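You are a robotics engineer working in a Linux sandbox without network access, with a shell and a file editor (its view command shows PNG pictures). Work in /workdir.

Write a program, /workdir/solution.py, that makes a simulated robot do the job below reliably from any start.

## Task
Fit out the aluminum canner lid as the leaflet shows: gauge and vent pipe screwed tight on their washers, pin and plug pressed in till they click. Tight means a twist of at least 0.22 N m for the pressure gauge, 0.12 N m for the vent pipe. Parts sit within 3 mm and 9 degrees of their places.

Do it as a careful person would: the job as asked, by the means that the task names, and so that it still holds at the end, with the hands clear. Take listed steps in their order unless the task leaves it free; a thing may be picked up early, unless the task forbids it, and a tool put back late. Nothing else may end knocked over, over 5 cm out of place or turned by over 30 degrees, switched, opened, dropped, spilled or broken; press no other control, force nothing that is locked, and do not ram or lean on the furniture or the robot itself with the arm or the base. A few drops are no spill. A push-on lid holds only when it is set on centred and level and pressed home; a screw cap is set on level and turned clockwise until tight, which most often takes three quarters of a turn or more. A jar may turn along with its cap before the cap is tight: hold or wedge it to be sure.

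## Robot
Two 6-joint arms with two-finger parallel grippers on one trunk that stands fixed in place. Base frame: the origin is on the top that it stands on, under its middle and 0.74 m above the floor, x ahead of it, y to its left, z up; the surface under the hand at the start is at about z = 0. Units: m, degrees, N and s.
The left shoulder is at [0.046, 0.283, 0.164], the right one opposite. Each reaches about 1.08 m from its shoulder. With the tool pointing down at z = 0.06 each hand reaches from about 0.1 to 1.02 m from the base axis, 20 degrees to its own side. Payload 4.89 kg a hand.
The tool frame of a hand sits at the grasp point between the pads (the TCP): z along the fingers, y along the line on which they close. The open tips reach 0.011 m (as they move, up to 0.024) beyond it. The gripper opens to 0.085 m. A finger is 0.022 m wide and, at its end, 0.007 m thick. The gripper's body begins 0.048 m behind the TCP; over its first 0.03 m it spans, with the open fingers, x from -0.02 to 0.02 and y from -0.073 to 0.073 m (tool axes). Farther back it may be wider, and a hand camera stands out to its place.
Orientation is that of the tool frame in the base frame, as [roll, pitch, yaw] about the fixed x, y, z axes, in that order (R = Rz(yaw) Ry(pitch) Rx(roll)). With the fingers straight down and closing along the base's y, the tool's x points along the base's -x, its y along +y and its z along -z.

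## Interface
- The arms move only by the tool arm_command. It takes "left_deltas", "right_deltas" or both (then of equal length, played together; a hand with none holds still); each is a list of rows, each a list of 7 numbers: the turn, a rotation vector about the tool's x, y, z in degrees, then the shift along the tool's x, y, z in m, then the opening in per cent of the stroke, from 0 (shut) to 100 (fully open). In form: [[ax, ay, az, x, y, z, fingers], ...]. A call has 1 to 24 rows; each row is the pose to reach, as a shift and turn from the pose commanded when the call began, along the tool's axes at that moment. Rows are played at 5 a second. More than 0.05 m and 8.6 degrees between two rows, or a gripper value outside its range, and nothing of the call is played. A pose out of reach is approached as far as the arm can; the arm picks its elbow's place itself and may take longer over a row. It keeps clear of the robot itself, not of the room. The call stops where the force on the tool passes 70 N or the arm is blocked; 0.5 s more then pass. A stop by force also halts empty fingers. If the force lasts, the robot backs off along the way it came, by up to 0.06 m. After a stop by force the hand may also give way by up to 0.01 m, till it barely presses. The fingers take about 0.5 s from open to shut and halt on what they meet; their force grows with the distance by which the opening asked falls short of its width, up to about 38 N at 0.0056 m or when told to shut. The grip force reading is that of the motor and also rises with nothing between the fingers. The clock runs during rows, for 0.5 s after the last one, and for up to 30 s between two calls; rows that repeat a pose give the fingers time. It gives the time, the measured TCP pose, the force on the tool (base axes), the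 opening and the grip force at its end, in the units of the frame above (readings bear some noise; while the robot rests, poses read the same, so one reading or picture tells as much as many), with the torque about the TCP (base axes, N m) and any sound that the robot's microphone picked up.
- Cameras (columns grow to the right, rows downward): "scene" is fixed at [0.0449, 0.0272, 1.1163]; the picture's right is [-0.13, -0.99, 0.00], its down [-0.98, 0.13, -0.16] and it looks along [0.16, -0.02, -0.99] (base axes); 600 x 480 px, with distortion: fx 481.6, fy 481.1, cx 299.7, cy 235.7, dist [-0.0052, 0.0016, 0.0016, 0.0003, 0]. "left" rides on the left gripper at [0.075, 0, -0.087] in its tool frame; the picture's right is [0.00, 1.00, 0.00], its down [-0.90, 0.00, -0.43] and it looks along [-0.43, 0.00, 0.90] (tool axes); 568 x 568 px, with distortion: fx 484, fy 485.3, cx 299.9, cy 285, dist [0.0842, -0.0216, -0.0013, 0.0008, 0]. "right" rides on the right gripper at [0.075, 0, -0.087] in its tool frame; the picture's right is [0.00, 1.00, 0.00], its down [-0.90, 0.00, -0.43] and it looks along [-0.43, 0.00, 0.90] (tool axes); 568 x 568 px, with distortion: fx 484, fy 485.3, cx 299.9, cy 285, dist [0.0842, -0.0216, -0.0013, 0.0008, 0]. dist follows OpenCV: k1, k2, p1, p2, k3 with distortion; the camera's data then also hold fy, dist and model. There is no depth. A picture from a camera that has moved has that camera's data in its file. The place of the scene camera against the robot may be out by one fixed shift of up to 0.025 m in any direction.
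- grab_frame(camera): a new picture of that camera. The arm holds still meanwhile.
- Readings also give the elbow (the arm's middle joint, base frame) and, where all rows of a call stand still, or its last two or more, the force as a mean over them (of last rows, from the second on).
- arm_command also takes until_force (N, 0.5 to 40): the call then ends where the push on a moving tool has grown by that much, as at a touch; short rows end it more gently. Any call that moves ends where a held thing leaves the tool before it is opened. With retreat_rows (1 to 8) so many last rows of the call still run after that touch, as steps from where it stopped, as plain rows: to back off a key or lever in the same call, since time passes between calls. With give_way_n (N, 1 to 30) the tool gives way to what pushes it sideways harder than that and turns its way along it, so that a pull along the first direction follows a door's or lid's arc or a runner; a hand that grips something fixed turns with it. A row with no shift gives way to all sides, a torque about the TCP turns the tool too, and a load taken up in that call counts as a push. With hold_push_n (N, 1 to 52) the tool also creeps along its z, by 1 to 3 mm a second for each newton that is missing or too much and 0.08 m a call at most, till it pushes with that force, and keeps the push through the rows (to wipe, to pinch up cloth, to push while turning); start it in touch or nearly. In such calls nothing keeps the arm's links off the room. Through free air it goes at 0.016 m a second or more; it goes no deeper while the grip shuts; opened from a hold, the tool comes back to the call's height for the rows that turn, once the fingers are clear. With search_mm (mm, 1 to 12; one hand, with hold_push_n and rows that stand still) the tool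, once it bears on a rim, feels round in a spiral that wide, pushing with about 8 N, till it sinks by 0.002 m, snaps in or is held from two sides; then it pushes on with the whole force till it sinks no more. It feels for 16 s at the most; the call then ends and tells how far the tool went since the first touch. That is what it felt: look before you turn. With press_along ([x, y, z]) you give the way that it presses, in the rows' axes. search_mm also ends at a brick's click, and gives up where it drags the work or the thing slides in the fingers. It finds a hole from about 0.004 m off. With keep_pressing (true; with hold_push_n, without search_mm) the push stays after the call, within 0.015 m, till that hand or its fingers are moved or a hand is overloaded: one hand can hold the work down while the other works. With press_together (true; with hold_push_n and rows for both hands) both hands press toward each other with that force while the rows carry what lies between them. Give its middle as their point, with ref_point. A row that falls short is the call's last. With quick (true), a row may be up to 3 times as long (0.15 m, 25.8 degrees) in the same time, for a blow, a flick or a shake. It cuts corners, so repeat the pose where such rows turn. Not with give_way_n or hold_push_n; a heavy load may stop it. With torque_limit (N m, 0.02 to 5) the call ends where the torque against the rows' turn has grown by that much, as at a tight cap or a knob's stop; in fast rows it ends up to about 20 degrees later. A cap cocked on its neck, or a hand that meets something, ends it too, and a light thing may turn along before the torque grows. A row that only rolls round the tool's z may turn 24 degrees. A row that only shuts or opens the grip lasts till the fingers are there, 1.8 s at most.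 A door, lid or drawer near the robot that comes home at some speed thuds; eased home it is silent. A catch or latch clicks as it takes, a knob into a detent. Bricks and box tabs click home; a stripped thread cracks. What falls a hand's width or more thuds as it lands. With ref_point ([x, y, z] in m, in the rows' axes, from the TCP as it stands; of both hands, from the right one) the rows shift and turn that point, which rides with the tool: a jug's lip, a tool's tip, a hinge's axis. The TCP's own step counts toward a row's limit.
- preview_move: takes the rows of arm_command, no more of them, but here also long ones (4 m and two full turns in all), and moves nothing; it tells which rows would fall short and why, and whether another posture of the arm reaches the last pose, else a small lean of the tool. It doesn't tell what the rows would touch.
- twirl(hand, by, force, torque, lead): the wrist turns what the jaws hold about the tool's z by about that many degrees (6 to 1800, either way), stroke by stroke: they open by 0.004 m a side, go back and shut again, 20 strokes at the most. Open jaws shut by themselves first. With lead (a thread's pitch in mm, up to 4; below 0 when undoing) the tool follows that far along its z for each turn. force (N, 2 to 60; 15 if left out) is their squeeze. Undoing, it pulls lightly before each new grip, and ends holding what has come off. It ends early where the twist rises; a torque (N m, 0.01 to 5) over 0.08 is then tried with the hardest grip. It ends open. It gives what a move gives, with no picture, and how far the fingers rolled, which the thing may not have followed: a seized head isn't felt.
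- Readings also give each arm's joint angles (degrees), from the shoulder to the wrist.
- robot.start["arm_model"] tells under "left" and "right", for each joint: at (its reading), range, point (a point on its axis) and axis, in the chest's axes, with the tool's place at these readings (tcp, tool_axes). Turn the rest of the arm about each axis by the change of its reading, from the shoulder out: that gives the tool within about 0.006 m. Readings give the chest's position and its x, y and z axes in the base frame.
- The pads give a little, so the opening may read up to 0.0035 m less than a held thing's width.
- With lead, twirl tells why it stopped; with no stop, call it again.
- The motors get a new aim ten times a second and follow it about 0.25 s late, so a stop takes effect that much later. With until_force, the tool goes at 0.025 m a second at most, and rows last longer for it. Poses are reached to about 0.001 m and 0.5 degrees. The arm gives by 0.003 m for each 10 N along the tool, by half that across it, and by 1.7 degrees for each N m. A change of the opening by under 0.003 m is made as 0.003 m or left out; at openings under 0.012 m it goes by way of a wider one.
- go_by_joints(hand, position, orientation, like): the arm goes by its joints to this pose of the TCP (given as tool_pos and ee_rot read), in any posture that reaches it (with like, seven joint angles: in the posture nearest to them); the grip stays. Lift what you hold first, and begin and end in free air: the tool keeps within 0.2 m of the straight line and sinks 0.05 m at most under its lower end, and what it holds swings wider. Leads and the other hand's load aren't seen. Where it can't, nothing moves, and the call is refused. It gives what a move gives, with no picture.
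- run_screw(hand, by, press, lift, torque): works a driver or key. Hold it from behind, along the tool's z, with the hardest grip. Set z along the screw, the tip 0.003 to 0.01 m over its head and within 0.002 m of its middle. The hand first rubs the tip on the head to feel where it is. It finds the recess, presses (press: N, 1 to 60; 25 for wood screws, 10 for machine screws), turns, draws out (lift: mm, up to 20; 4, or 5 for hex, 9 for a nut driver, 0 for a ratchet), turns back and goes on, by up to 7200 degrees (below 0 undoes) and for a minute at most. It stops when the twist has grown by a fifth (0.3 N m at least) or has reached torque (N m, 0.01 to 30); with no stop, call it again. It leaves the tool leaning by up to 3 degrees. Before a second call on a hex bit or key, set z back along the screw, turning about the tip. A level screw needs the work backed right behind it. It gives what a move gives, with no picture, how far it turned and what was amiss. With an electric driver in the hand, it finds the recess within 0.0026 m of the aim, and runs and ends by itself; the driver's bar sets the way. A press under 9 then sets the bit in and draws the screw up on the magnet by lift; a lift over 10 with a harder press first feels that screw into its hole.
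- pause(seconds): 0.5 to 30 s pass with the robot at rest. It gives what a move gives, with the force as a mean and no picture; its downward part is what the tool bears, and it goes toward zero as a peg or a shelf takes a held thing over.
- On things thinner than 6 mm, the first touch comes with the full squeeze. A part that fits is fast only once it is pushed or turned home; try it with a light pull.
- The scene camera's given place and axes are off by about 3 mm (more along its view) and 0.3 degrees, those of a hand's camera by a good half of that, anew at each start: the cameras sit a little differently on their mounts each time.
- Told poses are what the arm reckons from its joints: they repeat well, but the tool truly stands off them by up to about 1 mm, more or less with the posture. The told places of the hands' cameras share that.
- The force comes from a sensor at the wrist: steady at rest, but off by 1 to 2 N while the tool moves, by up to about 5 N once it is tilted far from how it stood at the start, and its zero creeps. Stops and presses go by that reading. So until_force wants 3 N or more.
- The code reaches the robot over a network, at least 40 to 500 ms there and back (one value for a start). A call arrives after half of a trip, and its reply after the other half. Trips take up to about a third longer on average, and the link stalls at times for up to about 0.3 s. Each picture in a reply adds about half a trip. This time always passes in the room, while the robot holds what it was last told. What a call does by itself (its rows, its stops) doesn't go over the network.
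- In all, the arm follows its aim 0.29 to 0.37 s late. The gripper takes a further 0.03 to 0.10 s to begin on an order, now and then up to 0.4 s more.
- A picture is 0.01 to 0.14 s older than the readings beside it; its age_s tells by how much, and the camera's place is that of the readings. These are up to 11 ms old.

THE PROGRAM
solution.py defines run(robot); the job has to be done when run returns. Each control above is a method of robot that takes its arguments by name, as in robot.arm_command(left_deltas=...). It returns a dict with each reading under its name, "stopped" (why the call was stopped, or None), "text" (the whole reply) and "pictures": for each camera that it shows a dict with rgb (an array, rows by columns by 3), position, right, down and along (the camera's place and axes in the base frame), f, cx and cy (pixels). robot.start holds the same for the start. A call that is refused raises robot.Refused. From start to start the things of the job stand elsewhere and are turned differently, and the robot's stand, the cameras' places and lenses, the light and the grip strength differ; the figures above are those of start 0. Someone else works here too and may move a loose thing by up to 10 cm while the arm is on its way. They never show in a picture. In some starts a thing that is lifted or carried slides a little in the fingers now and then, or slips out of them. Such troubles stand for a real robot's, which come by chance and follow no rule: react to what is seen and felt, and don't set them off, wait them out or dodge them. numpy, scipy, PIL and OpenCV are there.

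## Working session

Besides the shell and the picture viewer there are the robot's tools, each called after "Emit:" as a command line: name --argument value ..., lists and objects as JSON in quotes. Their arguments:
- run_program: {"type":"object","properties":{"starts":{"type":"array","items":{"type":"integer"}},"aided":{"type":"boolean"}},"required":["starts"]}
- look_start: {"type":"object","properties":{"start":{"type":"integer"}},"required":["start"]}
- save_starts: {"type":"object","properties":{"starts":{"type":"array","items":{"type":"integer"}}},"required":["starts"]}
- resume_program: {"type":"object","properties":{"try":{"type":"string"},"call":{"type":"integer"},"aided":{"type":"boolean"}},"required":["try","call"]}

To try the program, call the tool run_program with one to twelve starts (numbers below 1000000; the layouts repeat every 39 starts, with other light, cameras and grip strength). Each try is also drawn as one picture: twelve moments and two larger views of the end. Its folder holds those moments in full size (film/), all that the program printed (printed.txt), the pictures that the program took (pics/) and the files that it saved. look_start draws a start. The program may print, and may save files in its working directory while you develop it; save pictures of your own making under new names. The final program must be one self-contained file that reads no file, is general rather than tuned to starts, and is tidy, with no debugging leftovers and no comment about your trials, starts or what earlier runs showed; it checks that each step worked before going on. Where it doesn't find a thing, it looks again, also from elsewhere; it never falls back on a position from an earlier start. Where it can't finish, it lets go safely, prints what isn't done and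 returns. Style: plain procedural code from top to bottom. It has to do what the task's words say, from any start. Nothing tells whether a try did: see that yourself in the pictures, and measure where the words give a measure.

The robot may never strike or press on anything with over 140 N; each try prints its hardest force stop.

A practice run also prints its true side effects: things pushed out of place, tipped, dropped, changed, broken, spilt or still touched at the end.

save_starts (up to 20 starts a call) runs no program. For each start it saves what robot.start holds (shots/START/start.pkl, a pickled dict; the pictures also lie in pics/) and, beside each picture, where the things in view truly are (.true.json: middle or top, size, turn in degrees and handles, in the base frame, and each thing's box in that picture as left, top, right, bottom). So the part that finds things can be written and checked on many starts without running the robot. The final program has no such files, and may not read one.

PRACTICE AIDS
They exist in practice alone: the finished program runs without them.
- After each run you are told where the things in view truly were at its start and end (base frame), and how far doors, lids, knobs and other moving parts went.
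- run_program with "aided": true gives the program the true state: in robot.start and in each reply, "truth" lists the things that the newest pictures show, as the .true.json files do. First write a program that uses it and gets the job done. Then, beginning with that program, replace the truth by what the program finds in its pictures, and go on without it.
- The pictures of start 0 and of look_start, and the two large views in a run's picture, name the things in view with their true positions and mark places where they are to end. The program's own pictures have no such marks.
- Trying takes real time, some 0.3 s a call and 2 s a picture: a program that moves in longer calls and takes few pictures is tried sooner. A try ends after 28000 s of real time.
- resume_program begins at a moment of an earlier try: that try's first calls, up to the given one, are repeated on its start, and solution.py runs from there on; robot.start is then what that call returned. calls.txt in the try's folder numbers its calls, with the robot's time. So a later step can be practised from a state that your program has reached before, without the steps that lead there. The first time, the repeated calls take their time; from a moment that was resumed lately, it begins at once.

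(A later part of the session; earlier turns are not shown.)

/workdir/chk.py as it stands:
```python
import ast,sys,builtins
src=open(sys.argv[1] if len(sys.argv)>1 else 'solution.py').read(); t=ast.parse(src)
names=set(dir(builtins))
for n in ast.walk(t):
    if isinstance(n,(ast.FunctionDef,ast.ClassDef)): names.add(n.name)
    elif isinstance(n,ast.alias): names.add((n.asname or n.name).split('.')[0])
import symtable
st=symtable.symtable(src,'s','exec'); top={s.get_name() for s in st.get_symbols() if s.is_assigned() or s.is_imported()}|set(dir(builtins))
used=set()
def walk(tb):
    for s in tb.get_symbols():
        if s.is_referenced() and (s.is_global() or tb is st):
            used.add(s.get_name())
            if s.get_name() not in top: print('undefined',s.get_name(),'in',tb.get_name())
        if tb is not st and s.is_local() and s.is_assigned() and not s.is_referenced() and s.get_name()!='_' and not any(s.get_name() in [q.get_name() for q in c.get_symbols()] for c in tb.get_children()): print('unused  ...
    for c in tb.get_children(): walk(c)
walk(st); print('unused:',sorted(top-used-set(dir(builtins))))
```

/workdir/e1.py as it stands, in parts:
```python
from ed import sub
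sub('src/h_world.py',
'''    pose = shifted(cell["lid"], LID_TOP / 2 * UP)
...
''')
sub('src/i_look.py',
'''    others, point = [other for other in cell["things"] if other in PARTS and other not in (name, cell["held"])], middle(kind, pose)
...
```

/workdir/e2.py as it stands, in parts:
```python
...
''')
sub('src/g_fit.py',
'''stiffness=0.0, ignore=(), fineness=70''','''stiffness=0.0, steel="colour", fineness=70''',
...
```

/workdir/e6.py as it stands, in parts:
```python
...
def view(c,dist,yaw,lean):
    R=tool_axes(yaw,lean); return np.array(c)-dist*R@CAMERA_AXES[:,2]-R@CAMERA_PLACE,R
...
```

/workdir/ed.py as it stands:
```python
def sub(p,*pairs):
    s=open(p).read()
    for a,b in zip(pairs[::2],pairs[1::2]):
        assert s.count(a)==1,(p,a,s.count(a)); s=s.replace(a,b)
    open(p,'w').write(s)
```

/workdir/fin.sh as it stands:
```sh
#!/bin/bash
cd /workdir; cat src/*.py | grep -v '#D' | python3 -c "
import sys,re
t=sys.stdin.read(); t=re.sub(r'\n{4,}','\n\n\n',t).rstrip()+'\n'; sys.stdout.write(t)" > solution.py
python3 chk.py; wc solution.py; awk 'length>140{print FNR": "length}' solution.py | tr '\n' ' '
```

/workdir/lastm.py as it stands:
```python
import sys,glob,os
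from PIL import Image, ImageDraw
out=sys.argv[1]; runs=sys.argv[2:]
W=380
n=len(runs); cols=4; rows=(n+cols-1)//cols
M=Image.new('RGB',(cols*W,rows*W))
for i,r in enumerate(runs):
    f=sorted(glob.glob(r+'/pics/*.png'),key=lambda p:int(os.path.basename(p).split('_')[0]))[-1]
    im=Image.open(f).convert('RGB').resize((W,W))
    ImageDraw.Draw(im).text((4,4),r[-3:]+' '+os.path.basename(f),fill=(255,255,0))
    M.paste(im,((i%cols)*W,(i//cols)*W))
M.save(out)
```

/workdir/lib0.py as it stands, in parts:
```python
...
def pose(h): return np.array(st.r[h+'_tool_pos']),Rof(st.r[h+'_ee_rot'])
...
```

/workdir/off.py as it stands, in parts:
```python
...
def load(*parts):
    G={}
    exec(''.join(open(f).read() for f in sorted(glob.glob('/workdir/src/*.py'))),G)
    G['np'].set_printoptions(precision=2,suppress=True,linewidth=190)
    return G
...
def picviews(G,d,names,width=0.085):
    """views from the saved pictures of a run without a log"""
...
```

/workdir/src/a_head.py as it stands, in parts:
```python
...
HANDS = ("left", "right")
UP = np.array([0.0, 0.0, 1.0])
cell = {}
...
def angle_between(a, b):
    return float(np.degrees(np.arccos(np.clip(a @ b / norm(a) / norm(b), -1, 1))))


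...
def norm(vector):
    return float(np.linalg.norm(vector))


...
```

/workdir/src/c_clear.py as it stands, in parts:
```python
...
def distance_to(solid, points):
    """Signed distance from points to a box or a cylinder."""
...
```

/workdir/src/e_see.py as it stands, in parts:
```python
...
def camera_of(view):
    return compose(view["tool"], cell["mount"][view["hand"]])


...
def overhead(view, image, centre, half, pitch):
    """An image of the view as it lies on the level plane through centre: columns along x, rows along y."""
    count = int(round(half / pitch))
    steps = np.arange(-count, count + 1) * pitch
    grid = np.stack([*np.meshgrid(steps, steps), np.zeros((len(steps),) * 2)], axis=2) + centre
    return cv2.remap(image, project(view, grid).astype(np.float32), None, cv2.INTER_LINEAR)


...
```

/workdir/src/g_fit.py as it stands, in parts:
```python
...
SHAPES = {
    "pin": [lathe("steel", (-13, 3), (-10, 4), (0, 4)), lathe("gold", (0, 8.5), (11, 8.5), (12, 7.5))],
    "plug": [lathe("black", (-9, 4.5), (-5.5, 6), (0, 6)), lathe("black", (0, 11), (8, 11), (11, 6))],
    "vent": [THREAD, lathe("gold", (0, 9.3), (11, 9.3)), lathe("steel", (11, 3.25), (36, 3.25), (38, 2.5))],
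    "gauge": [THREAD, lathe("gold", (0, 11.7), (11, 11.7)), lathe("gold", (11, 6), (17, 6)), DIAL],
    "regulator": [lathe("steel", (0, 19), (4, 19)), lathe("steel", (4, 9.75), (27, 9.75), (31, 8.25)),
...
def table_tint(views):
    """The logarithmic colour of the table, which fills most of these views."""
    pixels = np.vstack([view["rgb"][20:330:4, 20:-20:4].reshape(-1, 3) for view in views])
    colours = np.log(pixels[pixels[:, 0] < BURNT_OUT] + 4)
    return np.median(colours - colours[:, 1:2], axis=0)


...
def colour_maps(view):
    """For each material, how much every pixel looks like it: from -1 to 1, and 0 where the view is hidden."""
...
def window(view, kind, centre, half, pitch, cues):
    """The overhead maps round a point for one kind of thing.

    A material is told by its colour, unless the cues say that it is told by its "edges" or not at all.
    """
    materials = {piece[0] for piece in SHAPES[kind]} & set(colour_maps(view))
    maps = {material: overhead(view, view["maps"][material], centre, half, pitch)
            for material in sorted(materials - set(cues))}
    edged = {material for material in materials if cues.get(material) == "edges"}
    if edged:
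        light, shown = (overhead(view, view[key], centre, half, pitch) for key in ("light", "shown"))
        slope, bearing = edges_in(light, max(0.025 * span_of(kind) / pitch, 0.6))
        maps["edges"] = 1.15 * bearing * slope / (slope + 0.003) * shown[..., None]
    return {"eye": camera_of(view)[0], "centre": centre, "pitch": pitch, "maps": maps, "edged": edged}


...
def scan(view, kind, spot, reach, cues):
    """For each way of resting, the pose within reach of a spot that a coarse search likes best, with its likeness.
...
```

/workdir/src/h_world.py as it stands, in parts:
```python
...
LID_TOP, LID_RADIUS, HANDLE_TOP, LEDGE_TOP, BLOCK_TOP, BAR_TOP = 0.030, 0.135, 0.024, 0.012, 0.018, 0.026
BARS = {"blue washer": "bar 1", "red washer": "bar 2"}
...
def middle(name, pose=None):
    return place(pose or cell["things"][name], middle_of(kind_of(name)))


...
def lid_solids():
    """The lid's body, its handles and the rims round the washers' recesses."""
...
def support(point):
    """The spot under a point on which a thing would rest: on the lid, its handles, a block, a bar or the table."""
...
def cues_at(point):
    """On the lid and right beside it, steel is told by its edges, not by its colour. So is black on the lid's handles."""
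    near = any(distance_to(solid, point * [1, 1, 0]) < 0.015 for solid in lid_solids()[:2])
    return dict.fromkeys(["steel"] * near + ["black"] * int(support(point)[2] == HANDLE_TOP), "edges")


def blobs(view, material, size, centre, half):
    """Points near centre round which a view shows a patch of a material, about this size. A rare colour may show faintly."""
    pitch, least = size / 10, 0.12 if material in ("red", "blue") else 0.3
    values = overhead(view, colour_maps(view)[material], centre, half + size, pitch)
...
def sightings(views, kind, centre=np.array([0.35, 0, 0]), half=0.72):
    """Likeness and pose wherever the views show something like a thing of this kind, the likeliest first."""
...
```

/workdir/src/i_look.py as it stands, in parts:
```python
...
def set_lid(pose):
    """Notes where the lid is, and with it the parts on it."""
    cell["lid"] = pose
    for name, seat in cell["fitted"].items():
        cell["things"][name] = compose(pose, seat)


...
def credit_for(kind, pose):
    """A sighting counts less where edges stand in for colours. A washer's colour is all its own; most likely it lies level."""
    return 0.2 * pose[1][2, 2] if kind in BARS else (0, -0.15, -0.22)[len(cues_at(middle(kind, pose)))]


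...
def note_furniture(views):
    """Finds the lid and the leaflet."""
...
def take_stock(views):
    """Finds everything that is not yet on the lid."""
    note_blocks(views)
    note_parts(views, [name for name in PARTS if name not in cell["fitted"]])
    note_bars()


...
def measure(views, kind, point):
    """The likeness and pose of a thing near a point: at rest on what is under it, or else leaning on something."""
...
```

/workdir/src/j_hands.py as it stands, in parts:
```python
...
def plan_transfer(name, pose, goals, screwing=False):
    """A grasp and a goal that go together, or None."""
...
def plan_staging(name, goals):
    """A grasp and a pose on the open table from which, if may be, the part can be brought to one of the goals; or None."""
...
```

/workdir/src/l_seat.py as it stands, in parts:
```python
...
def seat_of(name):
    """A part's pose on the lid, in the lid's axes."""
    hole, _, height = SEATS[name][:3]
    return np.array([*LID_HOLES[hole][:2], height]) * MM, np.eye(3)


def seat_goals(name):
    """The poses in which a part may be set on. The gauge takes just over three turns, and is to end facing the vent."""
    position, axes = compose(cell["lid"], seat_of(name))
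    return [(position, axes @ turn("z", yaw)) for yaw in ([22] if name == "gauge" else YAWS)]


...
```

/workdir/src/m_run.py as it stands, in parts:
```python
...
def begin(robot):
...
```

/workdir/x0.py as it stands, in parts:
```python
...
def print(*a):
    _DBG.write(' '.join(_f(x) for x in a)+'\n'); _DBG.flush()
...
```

View /tmp/m.png

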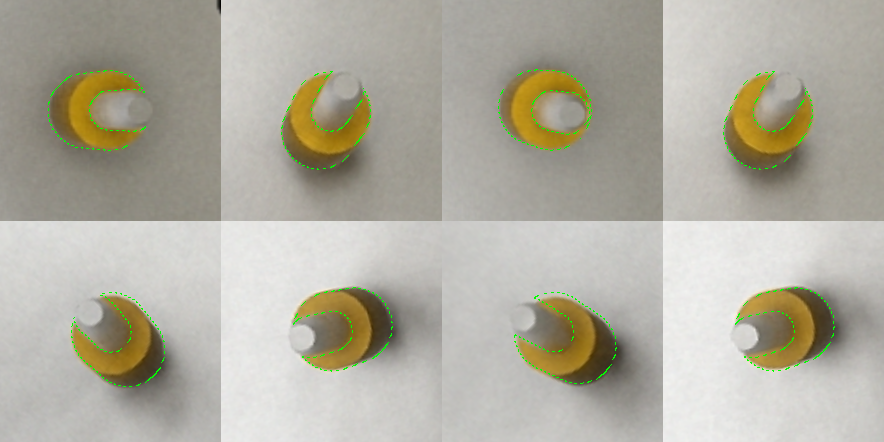

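```bash
cd /workdir; cat > /tmp/p.py <<'EOF'
from ed import sub
sub('src/g_fit.py','''    A material is told by its colour, unless the cues say that it is told by its "edges" or not at all.
    """
    materials = {piece[0] for piece in SHAPES[kind]} & set(colour_maps(view))
    maps = {material: overhead(view, view["maps"][material], centre, half, pitch)
            for material in sorted(materials - set(cues))}
    edged = {material for material in materials if cues.get(material) == "edges"}
''','''    A material is told by its colour, unless the cues say that it is told by another one, by its "edges" or not at all.
    """
    materials = {piece[0] for piece in SHAPES[kind]} & set(colour_maps(view))
    told_by = {material: cues.get(material, material) for material in sorted(materials)}
    maps = {material: overhead(view, view["maps"][cue], centre, half, pitch)
            for material, cue in told_by.items() if cue in view["maps"]}
    edged = {material for material, cue in told_by.items() if cue == "edges"}
''')
sub('src/h_world.py','''    """On the lid and right beside it, steel is told by its edges, not by its colour. So is black on the lid's handles."""
    near = any(distance_to(solid, point * [1, 1, 0]) < 0.015 for solid in lid_solids()[:2])
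    return dict.fromkeys(["steel"] * near + ["black"] * int(support(point)[2] == HANDLE_TOP), "edges")
''','''    """On the lid and right beside it, steel is told by its edges, not by its colour. So is black on the lid's handles.

    On the lid's top, gold looks pale and need not be told from wood, so any yellow counts.
    """
    near = any(distance_to(solid, point * [1, 1, 0]) < 0.015 for solid in lid_solids()[:2])
    on_top = {HANDLE_TOP: {"black": "edges"}, LID_TOP: {"gold": "yellow"}}.get(support(point)[2], {})
    return {"steel": "edges", **on_top} if near else {}
''')
sub('src/i_look.py','''    return 0.2 * pose[1][2, 2] if kind in BARS else (0, -0.15, -0.22)[len(cues_at(middle(kind, pose)))]
''','''    if kind in BARS:
        return 0.2 * pose[1][2, 2]
    return (0, -0.15, -0.22)[list(cues_at(middle(kind, pose)).values()).count("edges")]
''')
EOF
PYTHONPATH=. python3 /tmp/p.py; grep -n "cues" src/*.py | grep -v "cues[,)]" | cut -c1-170; cat > t96.py <<'EOF'
from t94 import *
so=sys.stdout
for p in ('212_right 214_right','262_left 264_left','312_right 314_right','427_left 429_left'):
    V=off.picviews(G,d,p.split()); sys.stdout=open(os.devnull,'w')
    sc,po=measure(V,'pin',c); g=max(x for x,_ in scan(V[0],'pin',support(c),.025,cues_at(c))); sys.stdout=so
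    print(p,round(g,2),round(sc,2),middle('pin',po)*1e3,round(angle_between(po[1][:,2],UP)))
cell['fitted']={'plug':seat_of('plug')}; set_lid(cell['lid'])
V=off.picviews(G,d,'139_right 141_right 144_right 146_right 148_right 155_left 157_left 160_left 162_left'.split())
cell['things'].pop('pin'); take_stock(V); print([(round(x,2),middle('pin',p)*1e3) for x,p in sightings(V,'pin')][:5],'pin' in cell['things'] and middle('pin')*1e3)
cell['things']['pin']=po; cell['now']=s; sys.stdout=open(os.devnull,'w')
a=plan_transfer('pin',po,seat_goals('pin')); b=a or plan_staging('pin',seat_goals('pin')); sys.stdout=so
print('direct' if a else 'staged' if b else 'drag',b and round(b[0]['worth'],2))
EOF
timeout 200 python3 t96.py
```

```text
src/g_fit.py:160:    A material is told by its colour, unless the cues say that it is told by another one, by its "edges" or not at all.
src/g_fit.py:163:    told_by = {material: cues.get(material, material) for material in sorted(materials)}
src/h_world.py:123:def cues_at(point):
src/h_world.py:166:            spot, cues = support(point) * [1, 1, kind != "block"], cues_at(point)
src/h_world.py:173:    for score, pose, view, cues in sorted(rough, key=lambda entry: -entry[0]):
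src/i_look.py:82:    return (0, -0.15, -0.22)[list(cues_at(middle(kind, pose)).values()).count("edges")]
src/i_look.py:195:    elif kind in BARS and cues and norm((point - cell["lid"][0])[:2]) > 0.11:
src/i_look.py:208:    return best if best[0] > score + (0.05 if cues else 0.11) else (score, pose)
src/i_look.py:214:    scores = [score for score, _ in scan(views[0], kind, support(point), 0.025, cues_at(point))]
src/k_take.py:46:    score, seen = refine([snap(hand)], kind, pose, level_motions(kind, pose), cues_at(middle(name)))
212_right 214_right 0.63 0.69 [ 409. -206.   44.] 178
262_left 264_left 0.44 0.59 [ 407. -205.   40.] 179
312_right 314_right 0.61 0.67 [ 409. -206.   46.] 173
427_left 429_left 0.46 0.58 [ 408. -206.   39.] 175
[(0.61, array([473.,  65.,   8.])), (0.54, array([ 408., -206.,   42.])), (0.53, array([ 408., -205.,   42.])), (0.49, array([469.,  65.,   8.])), (0.32, array([133., 203.,   8.]))] False
staged 2.92
```

```bash
cd /workdir; cat > t97.py <<'EOF'
import off,pickle,glob,time,sys,os,re
from multiprocessing import Pool
G=off.load(); globals().update({k:v for k,v in G.items() if not k.startswith('__')})
np.set_printoptions(precision=0,suppress=True)
s=pickle.load(open(sorted(glob.glob('shots/*/start.pkl'))[0],'rb'))
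class R: start=s
NEW=G['cues_at']; OLD=lambda p:{k:v for k,v in NEW(p).items() if v=='edges'}
def one(job):
    d,kinds=job
    sys.stdout=open(os.devnull,'w'); begin(R)
    names=[f.split('/')[-1][:-4] for f in sorted(glob.glob(d+'/pics/*.png'),key=lambda p:int(os.path.basename(p).split('_')[0])) if 'scene' not in f and '/000' not in f]
    A=off.picviews(G,d,names[:8])
    for h in HANDS: cell['tint'][h]=table_tint([v for v in A if v['hand']==h] or A)
    note_furniture(A); out=[]
    V=off.picviews(G,d,names[8:])
    for a,b_ in zip(V,V[1:]):
        M=np.zeros((3,3)); b=np.zeros(3)
        for v in (a,b_):
            e,ax=camera_of(v); P=np.eye(3)-np.outer(ax[:,2],ax[:,2]); M+=P; b+=P@e
        if np.linalg.cond(M)>200: continue
        c=np.linalg.solve(M,b)
        if max(abs(norm(camera_of(v)[0]-c)-0.2) for v in (a,b_))>0.006 or support(c)[2]!=LID_TOP or len(out)>2: continue
        for kind in kinds:
            if max([sc for sc,_ in scan(a,kind,support(c),0.025,NEW(c))],default=0)<0.3: continue
            r=[]
            for f in (OLD,NEW):
                G['cues_at']=f; r.append(measure([a,b_],kind,c))
            out.append((kind,a['name'],round(r[0][0],2),round(r[1][0],2),round(norm(middle(kind,r[0][1])-middle(kind,r[1][1]))*1e3),round(angle_between(r[0][1][1][:,2],r[1][1][1][:,2]))))
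    return d[-3:],*out
if __name__=='__main__':
    jobs=[]
    for d in sorted(glob.glob('runs/0[56]*_start4*')):
        if not os.path.exists(d+'/printed.txt') or os.path.exists(d+'/dbg.txt') or d.endswith('493'): continue
        t=open(d+'/printed.txt').read(); kinds=[k for k in ('pin','vent','gauge') if f'the {k} has dropped' in t]
        if kinds: jobs.append((d,kinds))
    print(len(jobs),flush=True)
    with Pool(2) as p:
        for r in p.imap(one,jobs[::-1]):
            if len(r)>1: print(*r,flush=True)
EOF
timeout 170 python3 t97.py
```

```text
11
472 ('gauge', '797_right', 0.43, 0.45, 4, 17)
```

```bash
cd /workdir; ./fin.sh | tail -2; echo; python3 -m py_compile solution.py && cp solution.py old/solution_069.py && rm -rf old/src_069 && cp -r src old/src_069; python3 chk.py | grep undefined; diff old/solution_068.py solution.py; grep -n -i -E "open\(|pickle|imwrite|trial[s ]+run|start [0-9]|truth|debug" solution.py | head
```

```text
unused: ['run']
  2060  13215 101129 solution.py

725c725
<     A material is told by its colour, unless the cues say that it is told by its "edges" or not at all.
---
>     A material is told by its colour, unless the cues say that it is told by another one, by its "edges" or not at all.
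728,730c728,731
<     maps = {material: overhead(view, view["maps"][material], centre, half, pitch)
<             for material in sorted(materials - set(cues))}
<     edged = {material for material in materials if cues.get(material) == "edges"}
---
>     told_by = {material: cues.get(material, material) for material in sorted(materials)}
>     maps = {material: overhead(view, view["maps"][cue], centre, half, pitch)
>             for material, cue in told_by.items() if cue in view["maps"]}
>     edged = {material for material, cue in told_by.items() if cue == "edges"}
964c965,968
<     """On the lid and right beside it, steel is told by its edges, not by its colour. So is black on the lid's handles."""
---
>     """On the lid and right beside it, steel is told by its edges, not by its colour. So is black on the lid's handles.
> 
>     On the lid's top, gold looks pale and need not be told from wood, so any yellow counts.
>     """
966c970,971
<     return dict.fromkeys(["steel"] * near + ["black"] * int(support(point)[2] == HANDLE_TOP), "edges")
---
>     on_top = {HANDLE_TOP: {"black": "edges"}, LID_TOP: {"gold": "yellow"}}.get(support(point)[2], {})
>     return {"steel": "edges", **on_top} if near else {}
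1113c1118,1120
<     return 0.2 * pose[1][2, 2] if kind in BARS else (0, -0.15, -0.22)[len(cues_at(middle(kind, pose)))]
---
>     if kind in BARS:
>         return 0.2 * pose[1][2, 2]
>     return (0, -0.15, -0.22)[list(cues_at(middle(kind, pose)).values()).count("edges")]
```

Emit:
run_program --starts '[496,497,498,499,500,501,502,503,504,505]'

```text
start 496: the program ran to its end; ended at 1547 s after 687 calls; force stops 0; side effects: none; picture: runs/069_start496/film.png
truly, at the start (base frame, m): aluminum lid middle [0.359, -0.061, 0.016], turned -9.0 degrees; red washer middle [0.295, -0.276, 0.028], turned -74.0 degrees; blue washer middle [0.245, -0.29, 0.028], turned -74.0 degrees; weight regulator middle [0.32, -0.473, 0.024], turned 158.0 degrees; weight ring middle [0.466, 0.224, 0.005], turned -69.0 degrees; weight ring middle [0.396, 0.401, 0.005], turned 77.0 degrees; pressure gauge middle [0.462, 0.187, 0.017], turned 18.0 degrees; vent pipe middle [0.22, 0.284, 0.009], turned -67.0 degrees; lock pin middle [0.258, 0.14, 0.009], turned -48.0 degrees; safety plug middle [0.301, -0.396, 0.01], turned 13.0 degrees; leaflet middle [0.663, -0.079, 0.133], turned -90.0 degrees; fitting block middle [0.34, 0.2, 0.009], turned -90.0 degrees
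truly, at the end (base frame, m): aluminum lid middle [0.357, -0.059, 0.016], turned -10.0 degrees; weight regulator middle [0.349, -0.106, 0.072], turned -134.0 degrees; weight ring middle [0.349, -0.107, 0.068], turned -108.0 degrees; weight ring middle [0.349, -0.107, 0.058], turned -8.0 degrees; pressure gauge middle [0.364, -0.018, 0.063], turned -8.0 degrees; lock pin middle [0.284, -0.051, 0.03], turned 167.0 degrees; safety plug middle [0.429, -0.076, 0.031], turned 71.0 degrees
Setback with the plug: the plug has dropped.
Setback with the pin: the pin has dropped.
Setback with the vent: the vent has dropped.
Setback with the gauge: the gauge does not go in.
The lid is fitted out.

start 497: the program ran to its end; ended at 1193 s after 567 calls; force stops 0; side effects: none; picture: runs/069_start497/film.png
truly, at the start (base frame, m): aluminum lid middle [0.357, -0.004, 0.016], turned -91.0 degrees; red washer middle [0.335, -0.275, 0.028], turned -94.0 degrees; blue washer middle [0.283, -0.271, 0.028], turned -94.0 degrees; weight regulator middle [0.168, -0.354, 0.024], turned -168.0 degrees; weight ring middle [0.498, 0.245, 0.005], turned 90.0 degrees; pressure gauge middle [0.443, 0.313, 0.012], turned -140.0 degrees; vent pipe middle [0.097, 0.13, 0.009], turned -150.0 degrees; lock pin middle [0.44, 0.224, 0.009], turned -111.0 degrees; safety plug middle [0.049, -0.139, 0.01], turned 73.0 degrees; leaflet middle [0.654, 0.064, 0.133], turned -89.0 degrees; washer block middle [0.283, -0.271, 0.013], turned -94.0 degrees
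truly, at the end (base frame, m): aluminum lid middle [0.355, -0.004, 0.016], turned -92.0 degrees; red washer middle [0.397, -0.006, 0.031], turned -103.0 degrees; weight regulator middle [0.308, -0.003, 0.072], turned -50.0 degrees; weight ring middle [0.308, -0.003, 0.058], turned 44.0 degrees; weight ring middle [0.307, -0.003, 0.068], turned -1.0 degrees; pressure gauge middle [0.397, -0.006, 0.063], turned -91.0 degrees; lock pin middle [0.354, 0.07, 0.03], turned 74.0 degrees; safety plug middle [0.349, -0.078, 0.032], turned 40.0 degrees
Setback with the ring 2: the ring 2 has dropped.
The lid is fitted out.

start 498: the program ran to its end; ended at 1104 s after 511 calls; force stops 0; side effects: none; picture: runs/069_start498/film.png
truly, at the start (base frame, m): aluminum lid middle [0.375, -0.054, 0.016], turned -91.0 degrees; red washer middle [0.514, -0.338, 0.028], turned -117.0 degrees; blue washer middle [0.467, -0.315, 0.028], turned -117.0 degrees; weight regulator middle [0.239, -0.354, 0.024], turned 143.0 degrees; weight ring middle [0.193, 0.281, 0.005], turned -122.0 degrees; weight ring middle [0.307, 0.318, 0.005], turned 71.0 degrees; pressure gauge middle [0.151, 0.136, 0.012], turned -165.0 degrees; vent pipe middle [0.436, 0.282, 0.009], turned 89.0 degrees; lock pin middle [0.454, 0.146, 0.009], turned 109.0 degrees; safety plug middle [0.166, -0.019, 0.01], turned 145.0 degrees; washer block middle [0.467, -0.315, 0.013], turned -117.0 degrees; leaflet middle [0.702, 0.011, 0.133], turned -86.0 degrees; fitting block middle [0.34, 0.2, 0.009], turned -90.0 degrees
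truly, at the end (base frame, m): weight ring middle [0.326, -0.053, 0.068], turned -154.0 degrees; weight ring middle [0.326, -0.054, 0.058], turned 55.0 degrees
The lid is fitted out.

start 499: the program ran to its end; ended at 1410 s after 594 calls; force stops 0; side effects: none; picture: runs/069_start499/film.png
truly, at the start (base frame, m): aluminum lid middle [0.367, -0.042, 0.016], turned -88.0 degrees; red washer middle [0.314, -0.317, 0.028], turned -81.0 degrees; blue washer middle [0.263, -0.326, 0.028], turned -81.0 degrees; weight regulator middle [0.47, -0.324, 0.024], turned -77.0 degrees; weight ring middle [0.424, 0.323, 0.005], turned -148.0 degrees; weight ring middle [0.21, 0.215, 0.005], turned 27.0 degrees; pressure gauge middle [0.194, 0.305, 0.012], turned -89.0 degrees; vent pipe middle [0.176, -0.165, 0.009], turned -113.0 degrees; lock pin middle [0.485, 0.177, 0.009], turned 69.0 degrees; safety plug middle [0.398, -0.275, 0.01], turned 142.0 degrees; leaflet middle [0.63, 0.057, 0.133], turned -90.0 degrees; fitting block middle [0.34, 0.2, 0.009], turned -90.0 degrees
truly, at the end (base frame, m): aluminum lid middle [0.365, -0.042, 0.016], turned -88.0 degrees; red washer middle [0.407, -0.041, 0.031], turned -114.0 degrees; weight regulator middle [0.317, -0.044, 0.072], turned -44.0 degrees; weight ring middle [0.318, -0.045, 0.068], turned 131.0 degrees; weight ring middle [0.317, -0.045, 0.058], turned 0.0 degrees; pressure gauge middle [0.407, -0.041, 0.063], turned -87.0 degrees; lock pin middle [0.358, 0.031, 0.03], turned 107.0 degrees; safety plug middle [0.364, -0.117, 0.032], turned 159.0 degrees
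Setback with the red washer: the red washer has dropped.
Setback with the gauge: the fingers missed the gauge.
Setback with the ring 1: the fingers missed the ring 1.
Setback with the ring 2: the ring 2 has dropped.
The lid is fitted out.

start 500: the program ran to its end; ended at 1196 s after 476 calls; force stops 0; side effects: none; picture: runs/069_start500/film.png
truly, at the start (base frame, m): aluminum lid middle [0.329, -0.167, 0.016], turned -172.0 degrees; red washer middle [0.472, -0.405, 0.028], turned -96.0 degrees; blue washer middle [0.42, -0.4, 0.028], turned -96.0 degrees; weight regulator middle [0.375, -0.482, 0.024], turned -56.0 degrees; weight ring middle [0.161, 0.2, 0.005], turned 134.0 degrees; weight ring middle [0.444, 0.267, 0.005], turned -132.0 degrees; pressure gauge middle [0.465, 0.2, 0.041], turned 175.0 degrees; vent pipe middle [0.212, 0.09, 0.009], turned -83.0 degrees; lock pin middle [0.2, 0.033, 0.009], turned 113.0 degrees; safety plug middle [0.542, -0.411, 0.01], turned -113.0 degrees; leaflet middle [0.662, -0.194, 0.133], turned -85.0 degrees; fitting block middle [0.34, 0.1, 0.009], turned -90.0 degrees; washer block middle [0.42, -0.4, 0.013], turned -96.0 degrees
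truly, at the end (base frame, m): aluminum lid middle [0.328, -0.167, 0.016], turned -172.0 degrees; red washer middle [0.333, -0.208, 0.031], turned -64.0 degrees; blue washer middle [0.321, -0.12, 0.031], turned -49.0 degrees; weight regulator middle [0.321, -0.119, 0.072], turned -11.0 degrees; weight ring middle [0.321, -0.119, 0.068], turned 83.0 degrees; weight ring middle [0.322, -0.119, 0.058], turned 166.0 degrees; pressure gauge middle [0.334, -0.208, 0.063], turned -171.0 degrees; vent pipe middle [0.322, -0.119, 0.046], turned -64.0 degrees; lock pin middle [0.401, -0.153, 0.03], turned 63.0 degrees; safety plug middle [0.254, -0.173, 0.031], turned -10.0 degrees
The lid is fitted out.

start 501: the program ran to its end; ended at 1577 s after 652 calls; force stops 0; side effects: none; picture: runs/069_start501/film.png
truly, at the start (base frame, m): aluminum lid middle [0.349, -0.151, 0.016], turned 100.0 degrees; red washer middle [0.346, -0.443, 0.028], turned -110.0 degrees; blue washer middle [0.297, -0.425, 0.028], turned -110.0 degrees; weight regulator middle [0.189, -0.566, 0.024], turned 62.0 degrees; weight ring middle [0.343, 0.246, 0.005], turned -64.0 degrees; weight ring middle [0.564, 0.074, 0.005], turned 92.0 degrees; pressure gauge middle [0.196, 0.295, 0.012], turned -137.0 degrees; vent pipe middle [0.491, 0.199, 0.009], turned -120.0 degrees; lock pin middle [0.332, 0.165, 0.009], turned -34.0 degrees; safety plug middle [0.352, -0.557, 0.01], turned 152.0 degrees; leaflet middle [0.713, -0.081, 0.133], turned -91.0 degrees; fitting block middle [0.34, 0.1, 0.009], turned -90.0 degrees; washer block middle [0.297, -0.425, 0.013], turned -110.0 degrees
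truly, at the end (base frame, m): aluminum lid middle [0.348, -0.152, 0.016], turned 99.0 degrees; red washer middle [0.306, -0.159, 0.031], turned -45.0 degrees; weight regulator middle [0.395, -0.144, 0.072], turned 130.0 degrees; weight ring middle [0.395, -0.144, 0.068], turned -100.0 degrees; weight ring middle [0.396, -0.145, 0.058], turned 55.0 degrees; pressure gauge middle [0.307, -0.159, 0.063], turned 101.0 degrees; lock pin middle [0.364, -0.224, 0.03], turned -107.0 degrees; safety plug middle [0.34, -0.078, 0.031], turned -124.0 degrees
Setback with the pin: the fingers missed the pin.
Setback with the vent: the vent has dropped.
Setback with the gauge: the gauge has dropped.
The lid is fitted out.

start 502: the program ran to its end; ended at 1020 s after 489 calls; force stops 0; side effects: none; picture: runs/069_start502/film.png
truly, at the start (base frame, m): aluminum lid middle [0.271, -0.047, 0.016], turned -155.0 degrees; red washer middle [0.468, -0.357, 0.028], turned -113.0 degrees; blue washer middle [0.42, -0.337, 0.028], turned -113.0 degrees; weight regulator middle [0.246, -0.384, 0.024], turned 23.0 degrees; weight ring middle [0.098, 0.203, 0.005], turned -140.0 degrees; weight ring middle [0.475, 0.354, 0.005], turned -108.0 degrees; pressure gauge middle [0.438, 0.344, 0.012], turned -13.0 degrees; vent pipe middle [0.204, 0.184, 0.009], turned -85.0 degrees; lock pin middle [0.354, 0.283, 0.009], turned -112.0 degrees; safety plug middle [0.253, -0.297, 0.01], turned -161.0 degrees; leaflet middle [0.659, -0.11, 0.133], turned -99.0 degrees; washer block middle [0.42, -0.337, 0.013], turned -113.0 degrees; fitting block middle [0.34, 0.2, 0.009], turned -90.0 degrees
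truly, at the end (base frame, m): aluminum lid middle [0.271, -0.047, 0.016], turned -156.0 degrees; red washer middle [0.288, -0.087, 0.031], turned -70.0 degrees; weight regulator middle [0.251, -0.003, 0.072], turned 49.0 degrees; weight ring middle [0.251, -0.004, 0.058], turned -161.0 degrees; weight ring middle [0.251, -0.003, 0.068], turned -157.0 degrees; pressure gauge middle [0.287, -0.085, 0.063], turned -154.0 degrees; lock pin middle [0.337, -0.014, 0.03], turned 23.0 degrees; safety plug middle [0.201, -0.074, 0.031], turned -167.0 degrees
The lid is fitted out.

start 503: the program ran to its end; ended at 1262 s after 569 calls; force stops 0; side effects: none; picture: runs/069_start503/film.png
truly, at the start (base frame, m): aluminum lid middle [0.387, -0.063, 0.016], turned 88.0 degrees; red washer middle [0.347, -0.341, 0.028], turned -96.0 degrees; blue washer middle [0.295, -0.335, 0.028], turned -96.0 degrees; weight regulator middle [0.445, -0.433, 0.024], turned -88.0 degrees; weight ring middle [0.273, 0.296, 0.005], turned -121.0 degrees; weight ring middle [0.421, 0.299, 0.005], turned 48.0 degrees; pressure gauge middle [0.45, 0.173, 0.012], turned 17.0 degrees; vent pipe middle [0.194, 0.356, 0.009], turned -70.0 degrees; lock pin middle [0.344, 0.287, 0.009], turned -13.0 degrees; safety plug middle [0.293, -0.444, 0.01], turned -111.0 degrees; leaflet middle [0.685, -0.086, 0.133], turned -96.0 degrees; fitting block middle [0.34, 0.2, 0.009], turned -90.0 degrees; washer block middle [0.295, -0.335, 0.013], turned -96.0 degrees
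truly, at the end (base frame, m): aluminum lid middle [0.386, -0.065, 0.016], turned 88.0 degrees; red washer middle [0.344, -0.063, 0.031], turned -135.0 degrees; weight regulator middle [0.434, -0.066, 0.072], turned -38.0 degrees; weight ring middle [0.435, -0.067, 0.058], turned -142.0 degrees; weight ring middle [0.434, -0.066, 0.068], turned 0.0 degrees; pressure gauge middle [0.344, -0.063, 0.063], turned 90.0 degrees; lock pin middle [0.387, -0.139, 0.03], turned -50.0 degrees; safety plug middle [0.392, 0.009, 0.032], turned -53.0 degrees
Setback with the red washer: the red washer has dropped.
The lid is fitted out.

start 504: the program ran to its end; ended at 1444 s after 604 calls; force stops 0; side effects: none; picture: runs/069_start504/film.png
truly, at the start (base frame, m): aluminum lid middle [0.295, -0.042, 0.016], turned -172.0 degrees; red washer middle [0.387, -0.286, 0.028], turned -94.0 degrees; blue washer middle [0.336, -0.283, 0.028], turned -94.0 degrees; weight ring middle [0.375, 0.31, 0.005], turned 0.0 degrees; weight ring middle [0.287, 0.349, 0.005], turned -70.0 degrees; pressure gauge middle [0.503, 0.325, 0.012], turned -16.0 degrees; vent pipe middle [0.245, 0.289, 0.009], turned -7.0 degrees; safety plug middle [0.357, -0.369, 0.01], turned -29.0 degrees; leaflet middle [0.637, -0.109, 0.133], turned -88.0 degrees; fitting block middle [0.34, 0.2, 0.009], turned -90.0 degrees; washer block middle [0.336, -0.283, 0.013], turned -94.0 degrees
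truly, at the end (base frame, m): weight ring middle [0.289, 0.006, 0.068], turned -7.0 degrees; weight ring middle [0.288, 0.006, 0.058], turned -78.0 degrees
Setback with the blue washer: the blue washer has dropped.
Setback with the red washer: the red washer has dropped.
The lid is fitted out.

start 505: the program ran to its end; ended at 1248 s after 557 calls; force stops 0; side effects: none; picture: runs/069_start505/film.png
truly, at the start (base frame, m): aluminum lid middle [0.288, -0.079, 0.016], turned 87.0 degrees; red washer middle [0.327, -0.335, 0.028], turned -81.0 degrees; blue washer middle [0.276, -0.343, 0.028], turned -81.0 degrees; weight regulator middle [0.208, -0.458, 0.024], turned -28.0 degrees; weight ring middle [0.427, 0.31, 0.005], turned 56.0 degrees; weight ring middle [0.103, 0.308, 0.005], turned -130.0 degrees; pressure gauge middle [0.312, 0.319, 0.012], turned -143.0 degrees; vent pipe middle [0.134, 0.238, 0.009], turned 159.0 degrees; lock pin middle [0.32, 0.124, 0.009], turned 173.0 degrees; safety plug middle [0.245, -0.416, 0.01], turned -24.0 degrees; leaflet middle [0.59, -0.054, 0.133], turned -102.0 degrees; fitting block middle [0.29, 0.2, 0.009], turned -90.0 degrees; washer block middle [0.276, -0.343, 0.013], turned -81.0 degrees
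truly, at the end (base frame, m): aluminum lid middle [0.285, -0.08, 0.016], turned 86.0 degrees; weight regulator middle [0.334, -0.084, 0.072], turned 59.0 degrees; weight ring middle [0.333, -0.084, 0.068], turned 7.0 degrees; weight ring middle [0.334, -0.085, 0.058], turned 33.0 degrees; pressure gauge middle [0.244, -0.078, 0.063], turned 88.0 degrees; lock pin middle [0.284, -0.155, 0.031], turned -49.0 degrees; safety plug middle [0.294, -0.007, 0.031], turned 180.0 degrees
The lid is fitted out.
```

```bash
cd /workdir; cmp solution.py old/solution_069.py && cmp solution.py runs/069_start505/solution.py && echo "solution.py is the version that was run"; python3 lastm.py /tmp/m.png runs/069_start* | tail -2; timeout 200 python3 t78.py runs/069_start498 runs/069_start504 | tail -3; cat runs/069_start*/printed.txt | sed 's/.*: //' | sed -E 's/the (red |blue )?[a-z]+( [12])? (has|does)/\3/; s/missed.*/missed/' | sort | uniq -c; grep -l "has dropped" runs/069_start*/printed.txt | wc -l; for d in runs/069_start*; do echo -n "${d: -3}:$(grep -c twirl $d/calls.txt) "; done
```

```text
solution.py is the version that was run
498 [(0.75, 1.3), (0.76, -0.6)]
504 [(0.71, -0.8), (0.7, 3.2)]
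     10 The lid is fitted out.
      1 does not go in.
     11 has dropped.
      3 the fingers missed
6
496:2 497:2 498:2 499:2 500:2 501:2 502:2 503:2 504:2 505:2 
```

View /tmp/m.png

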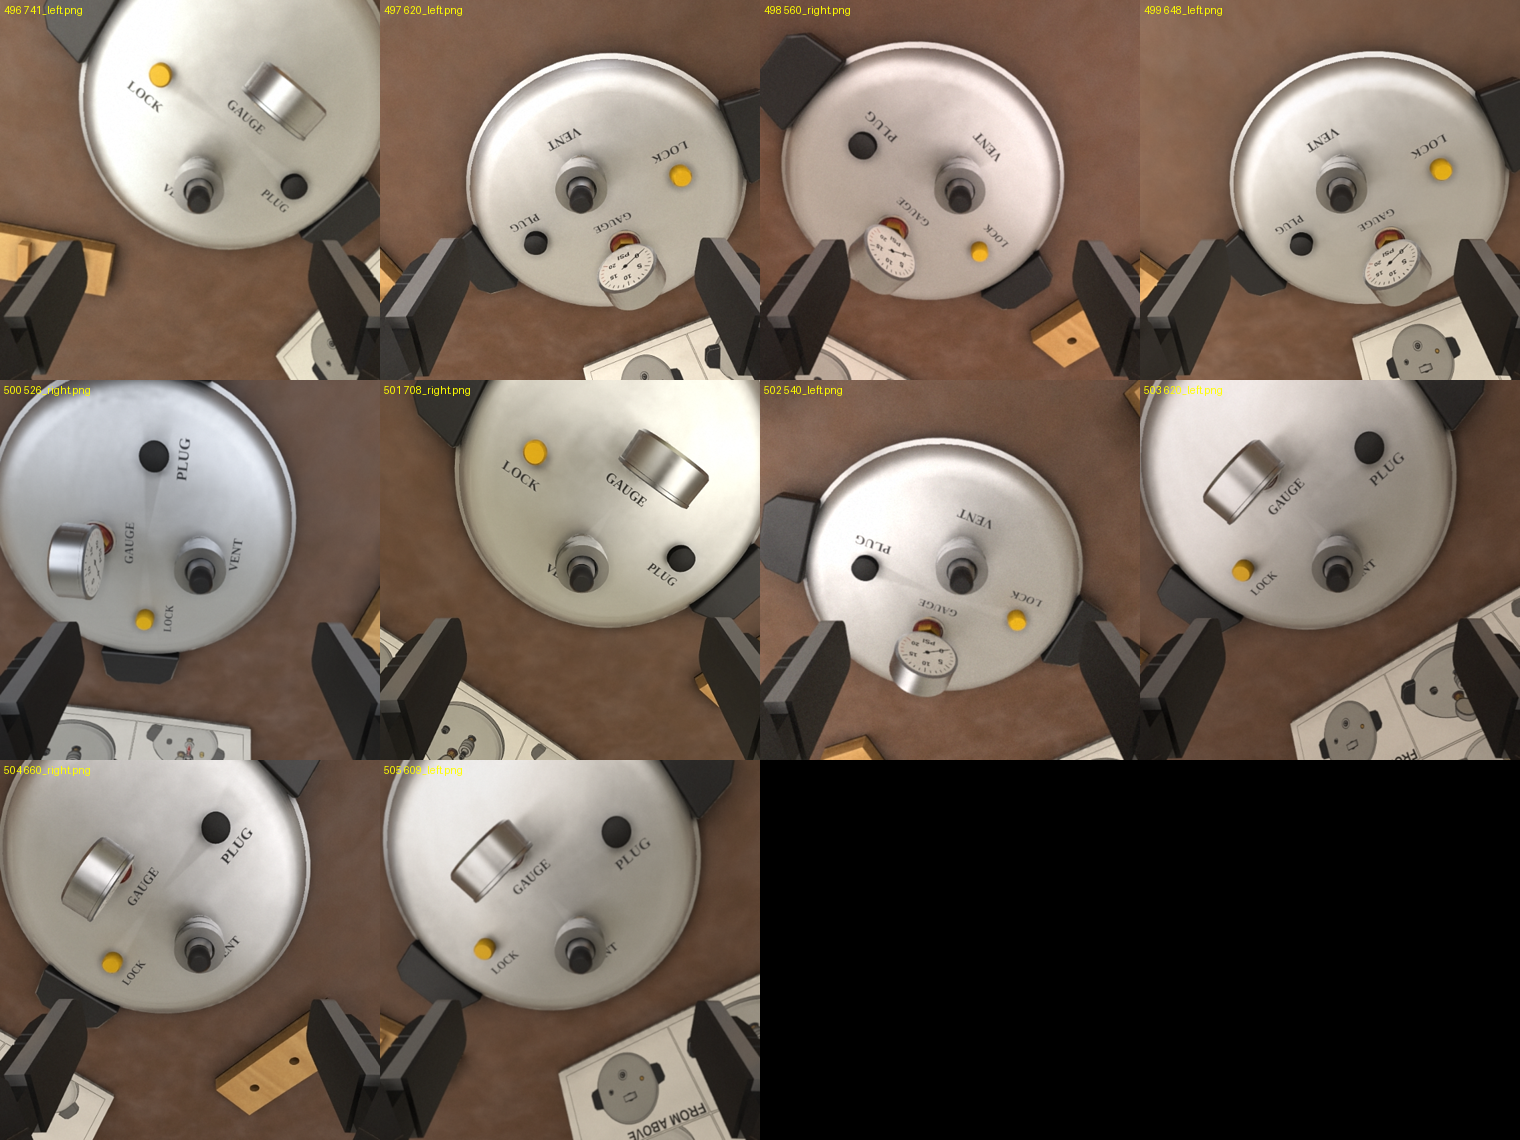

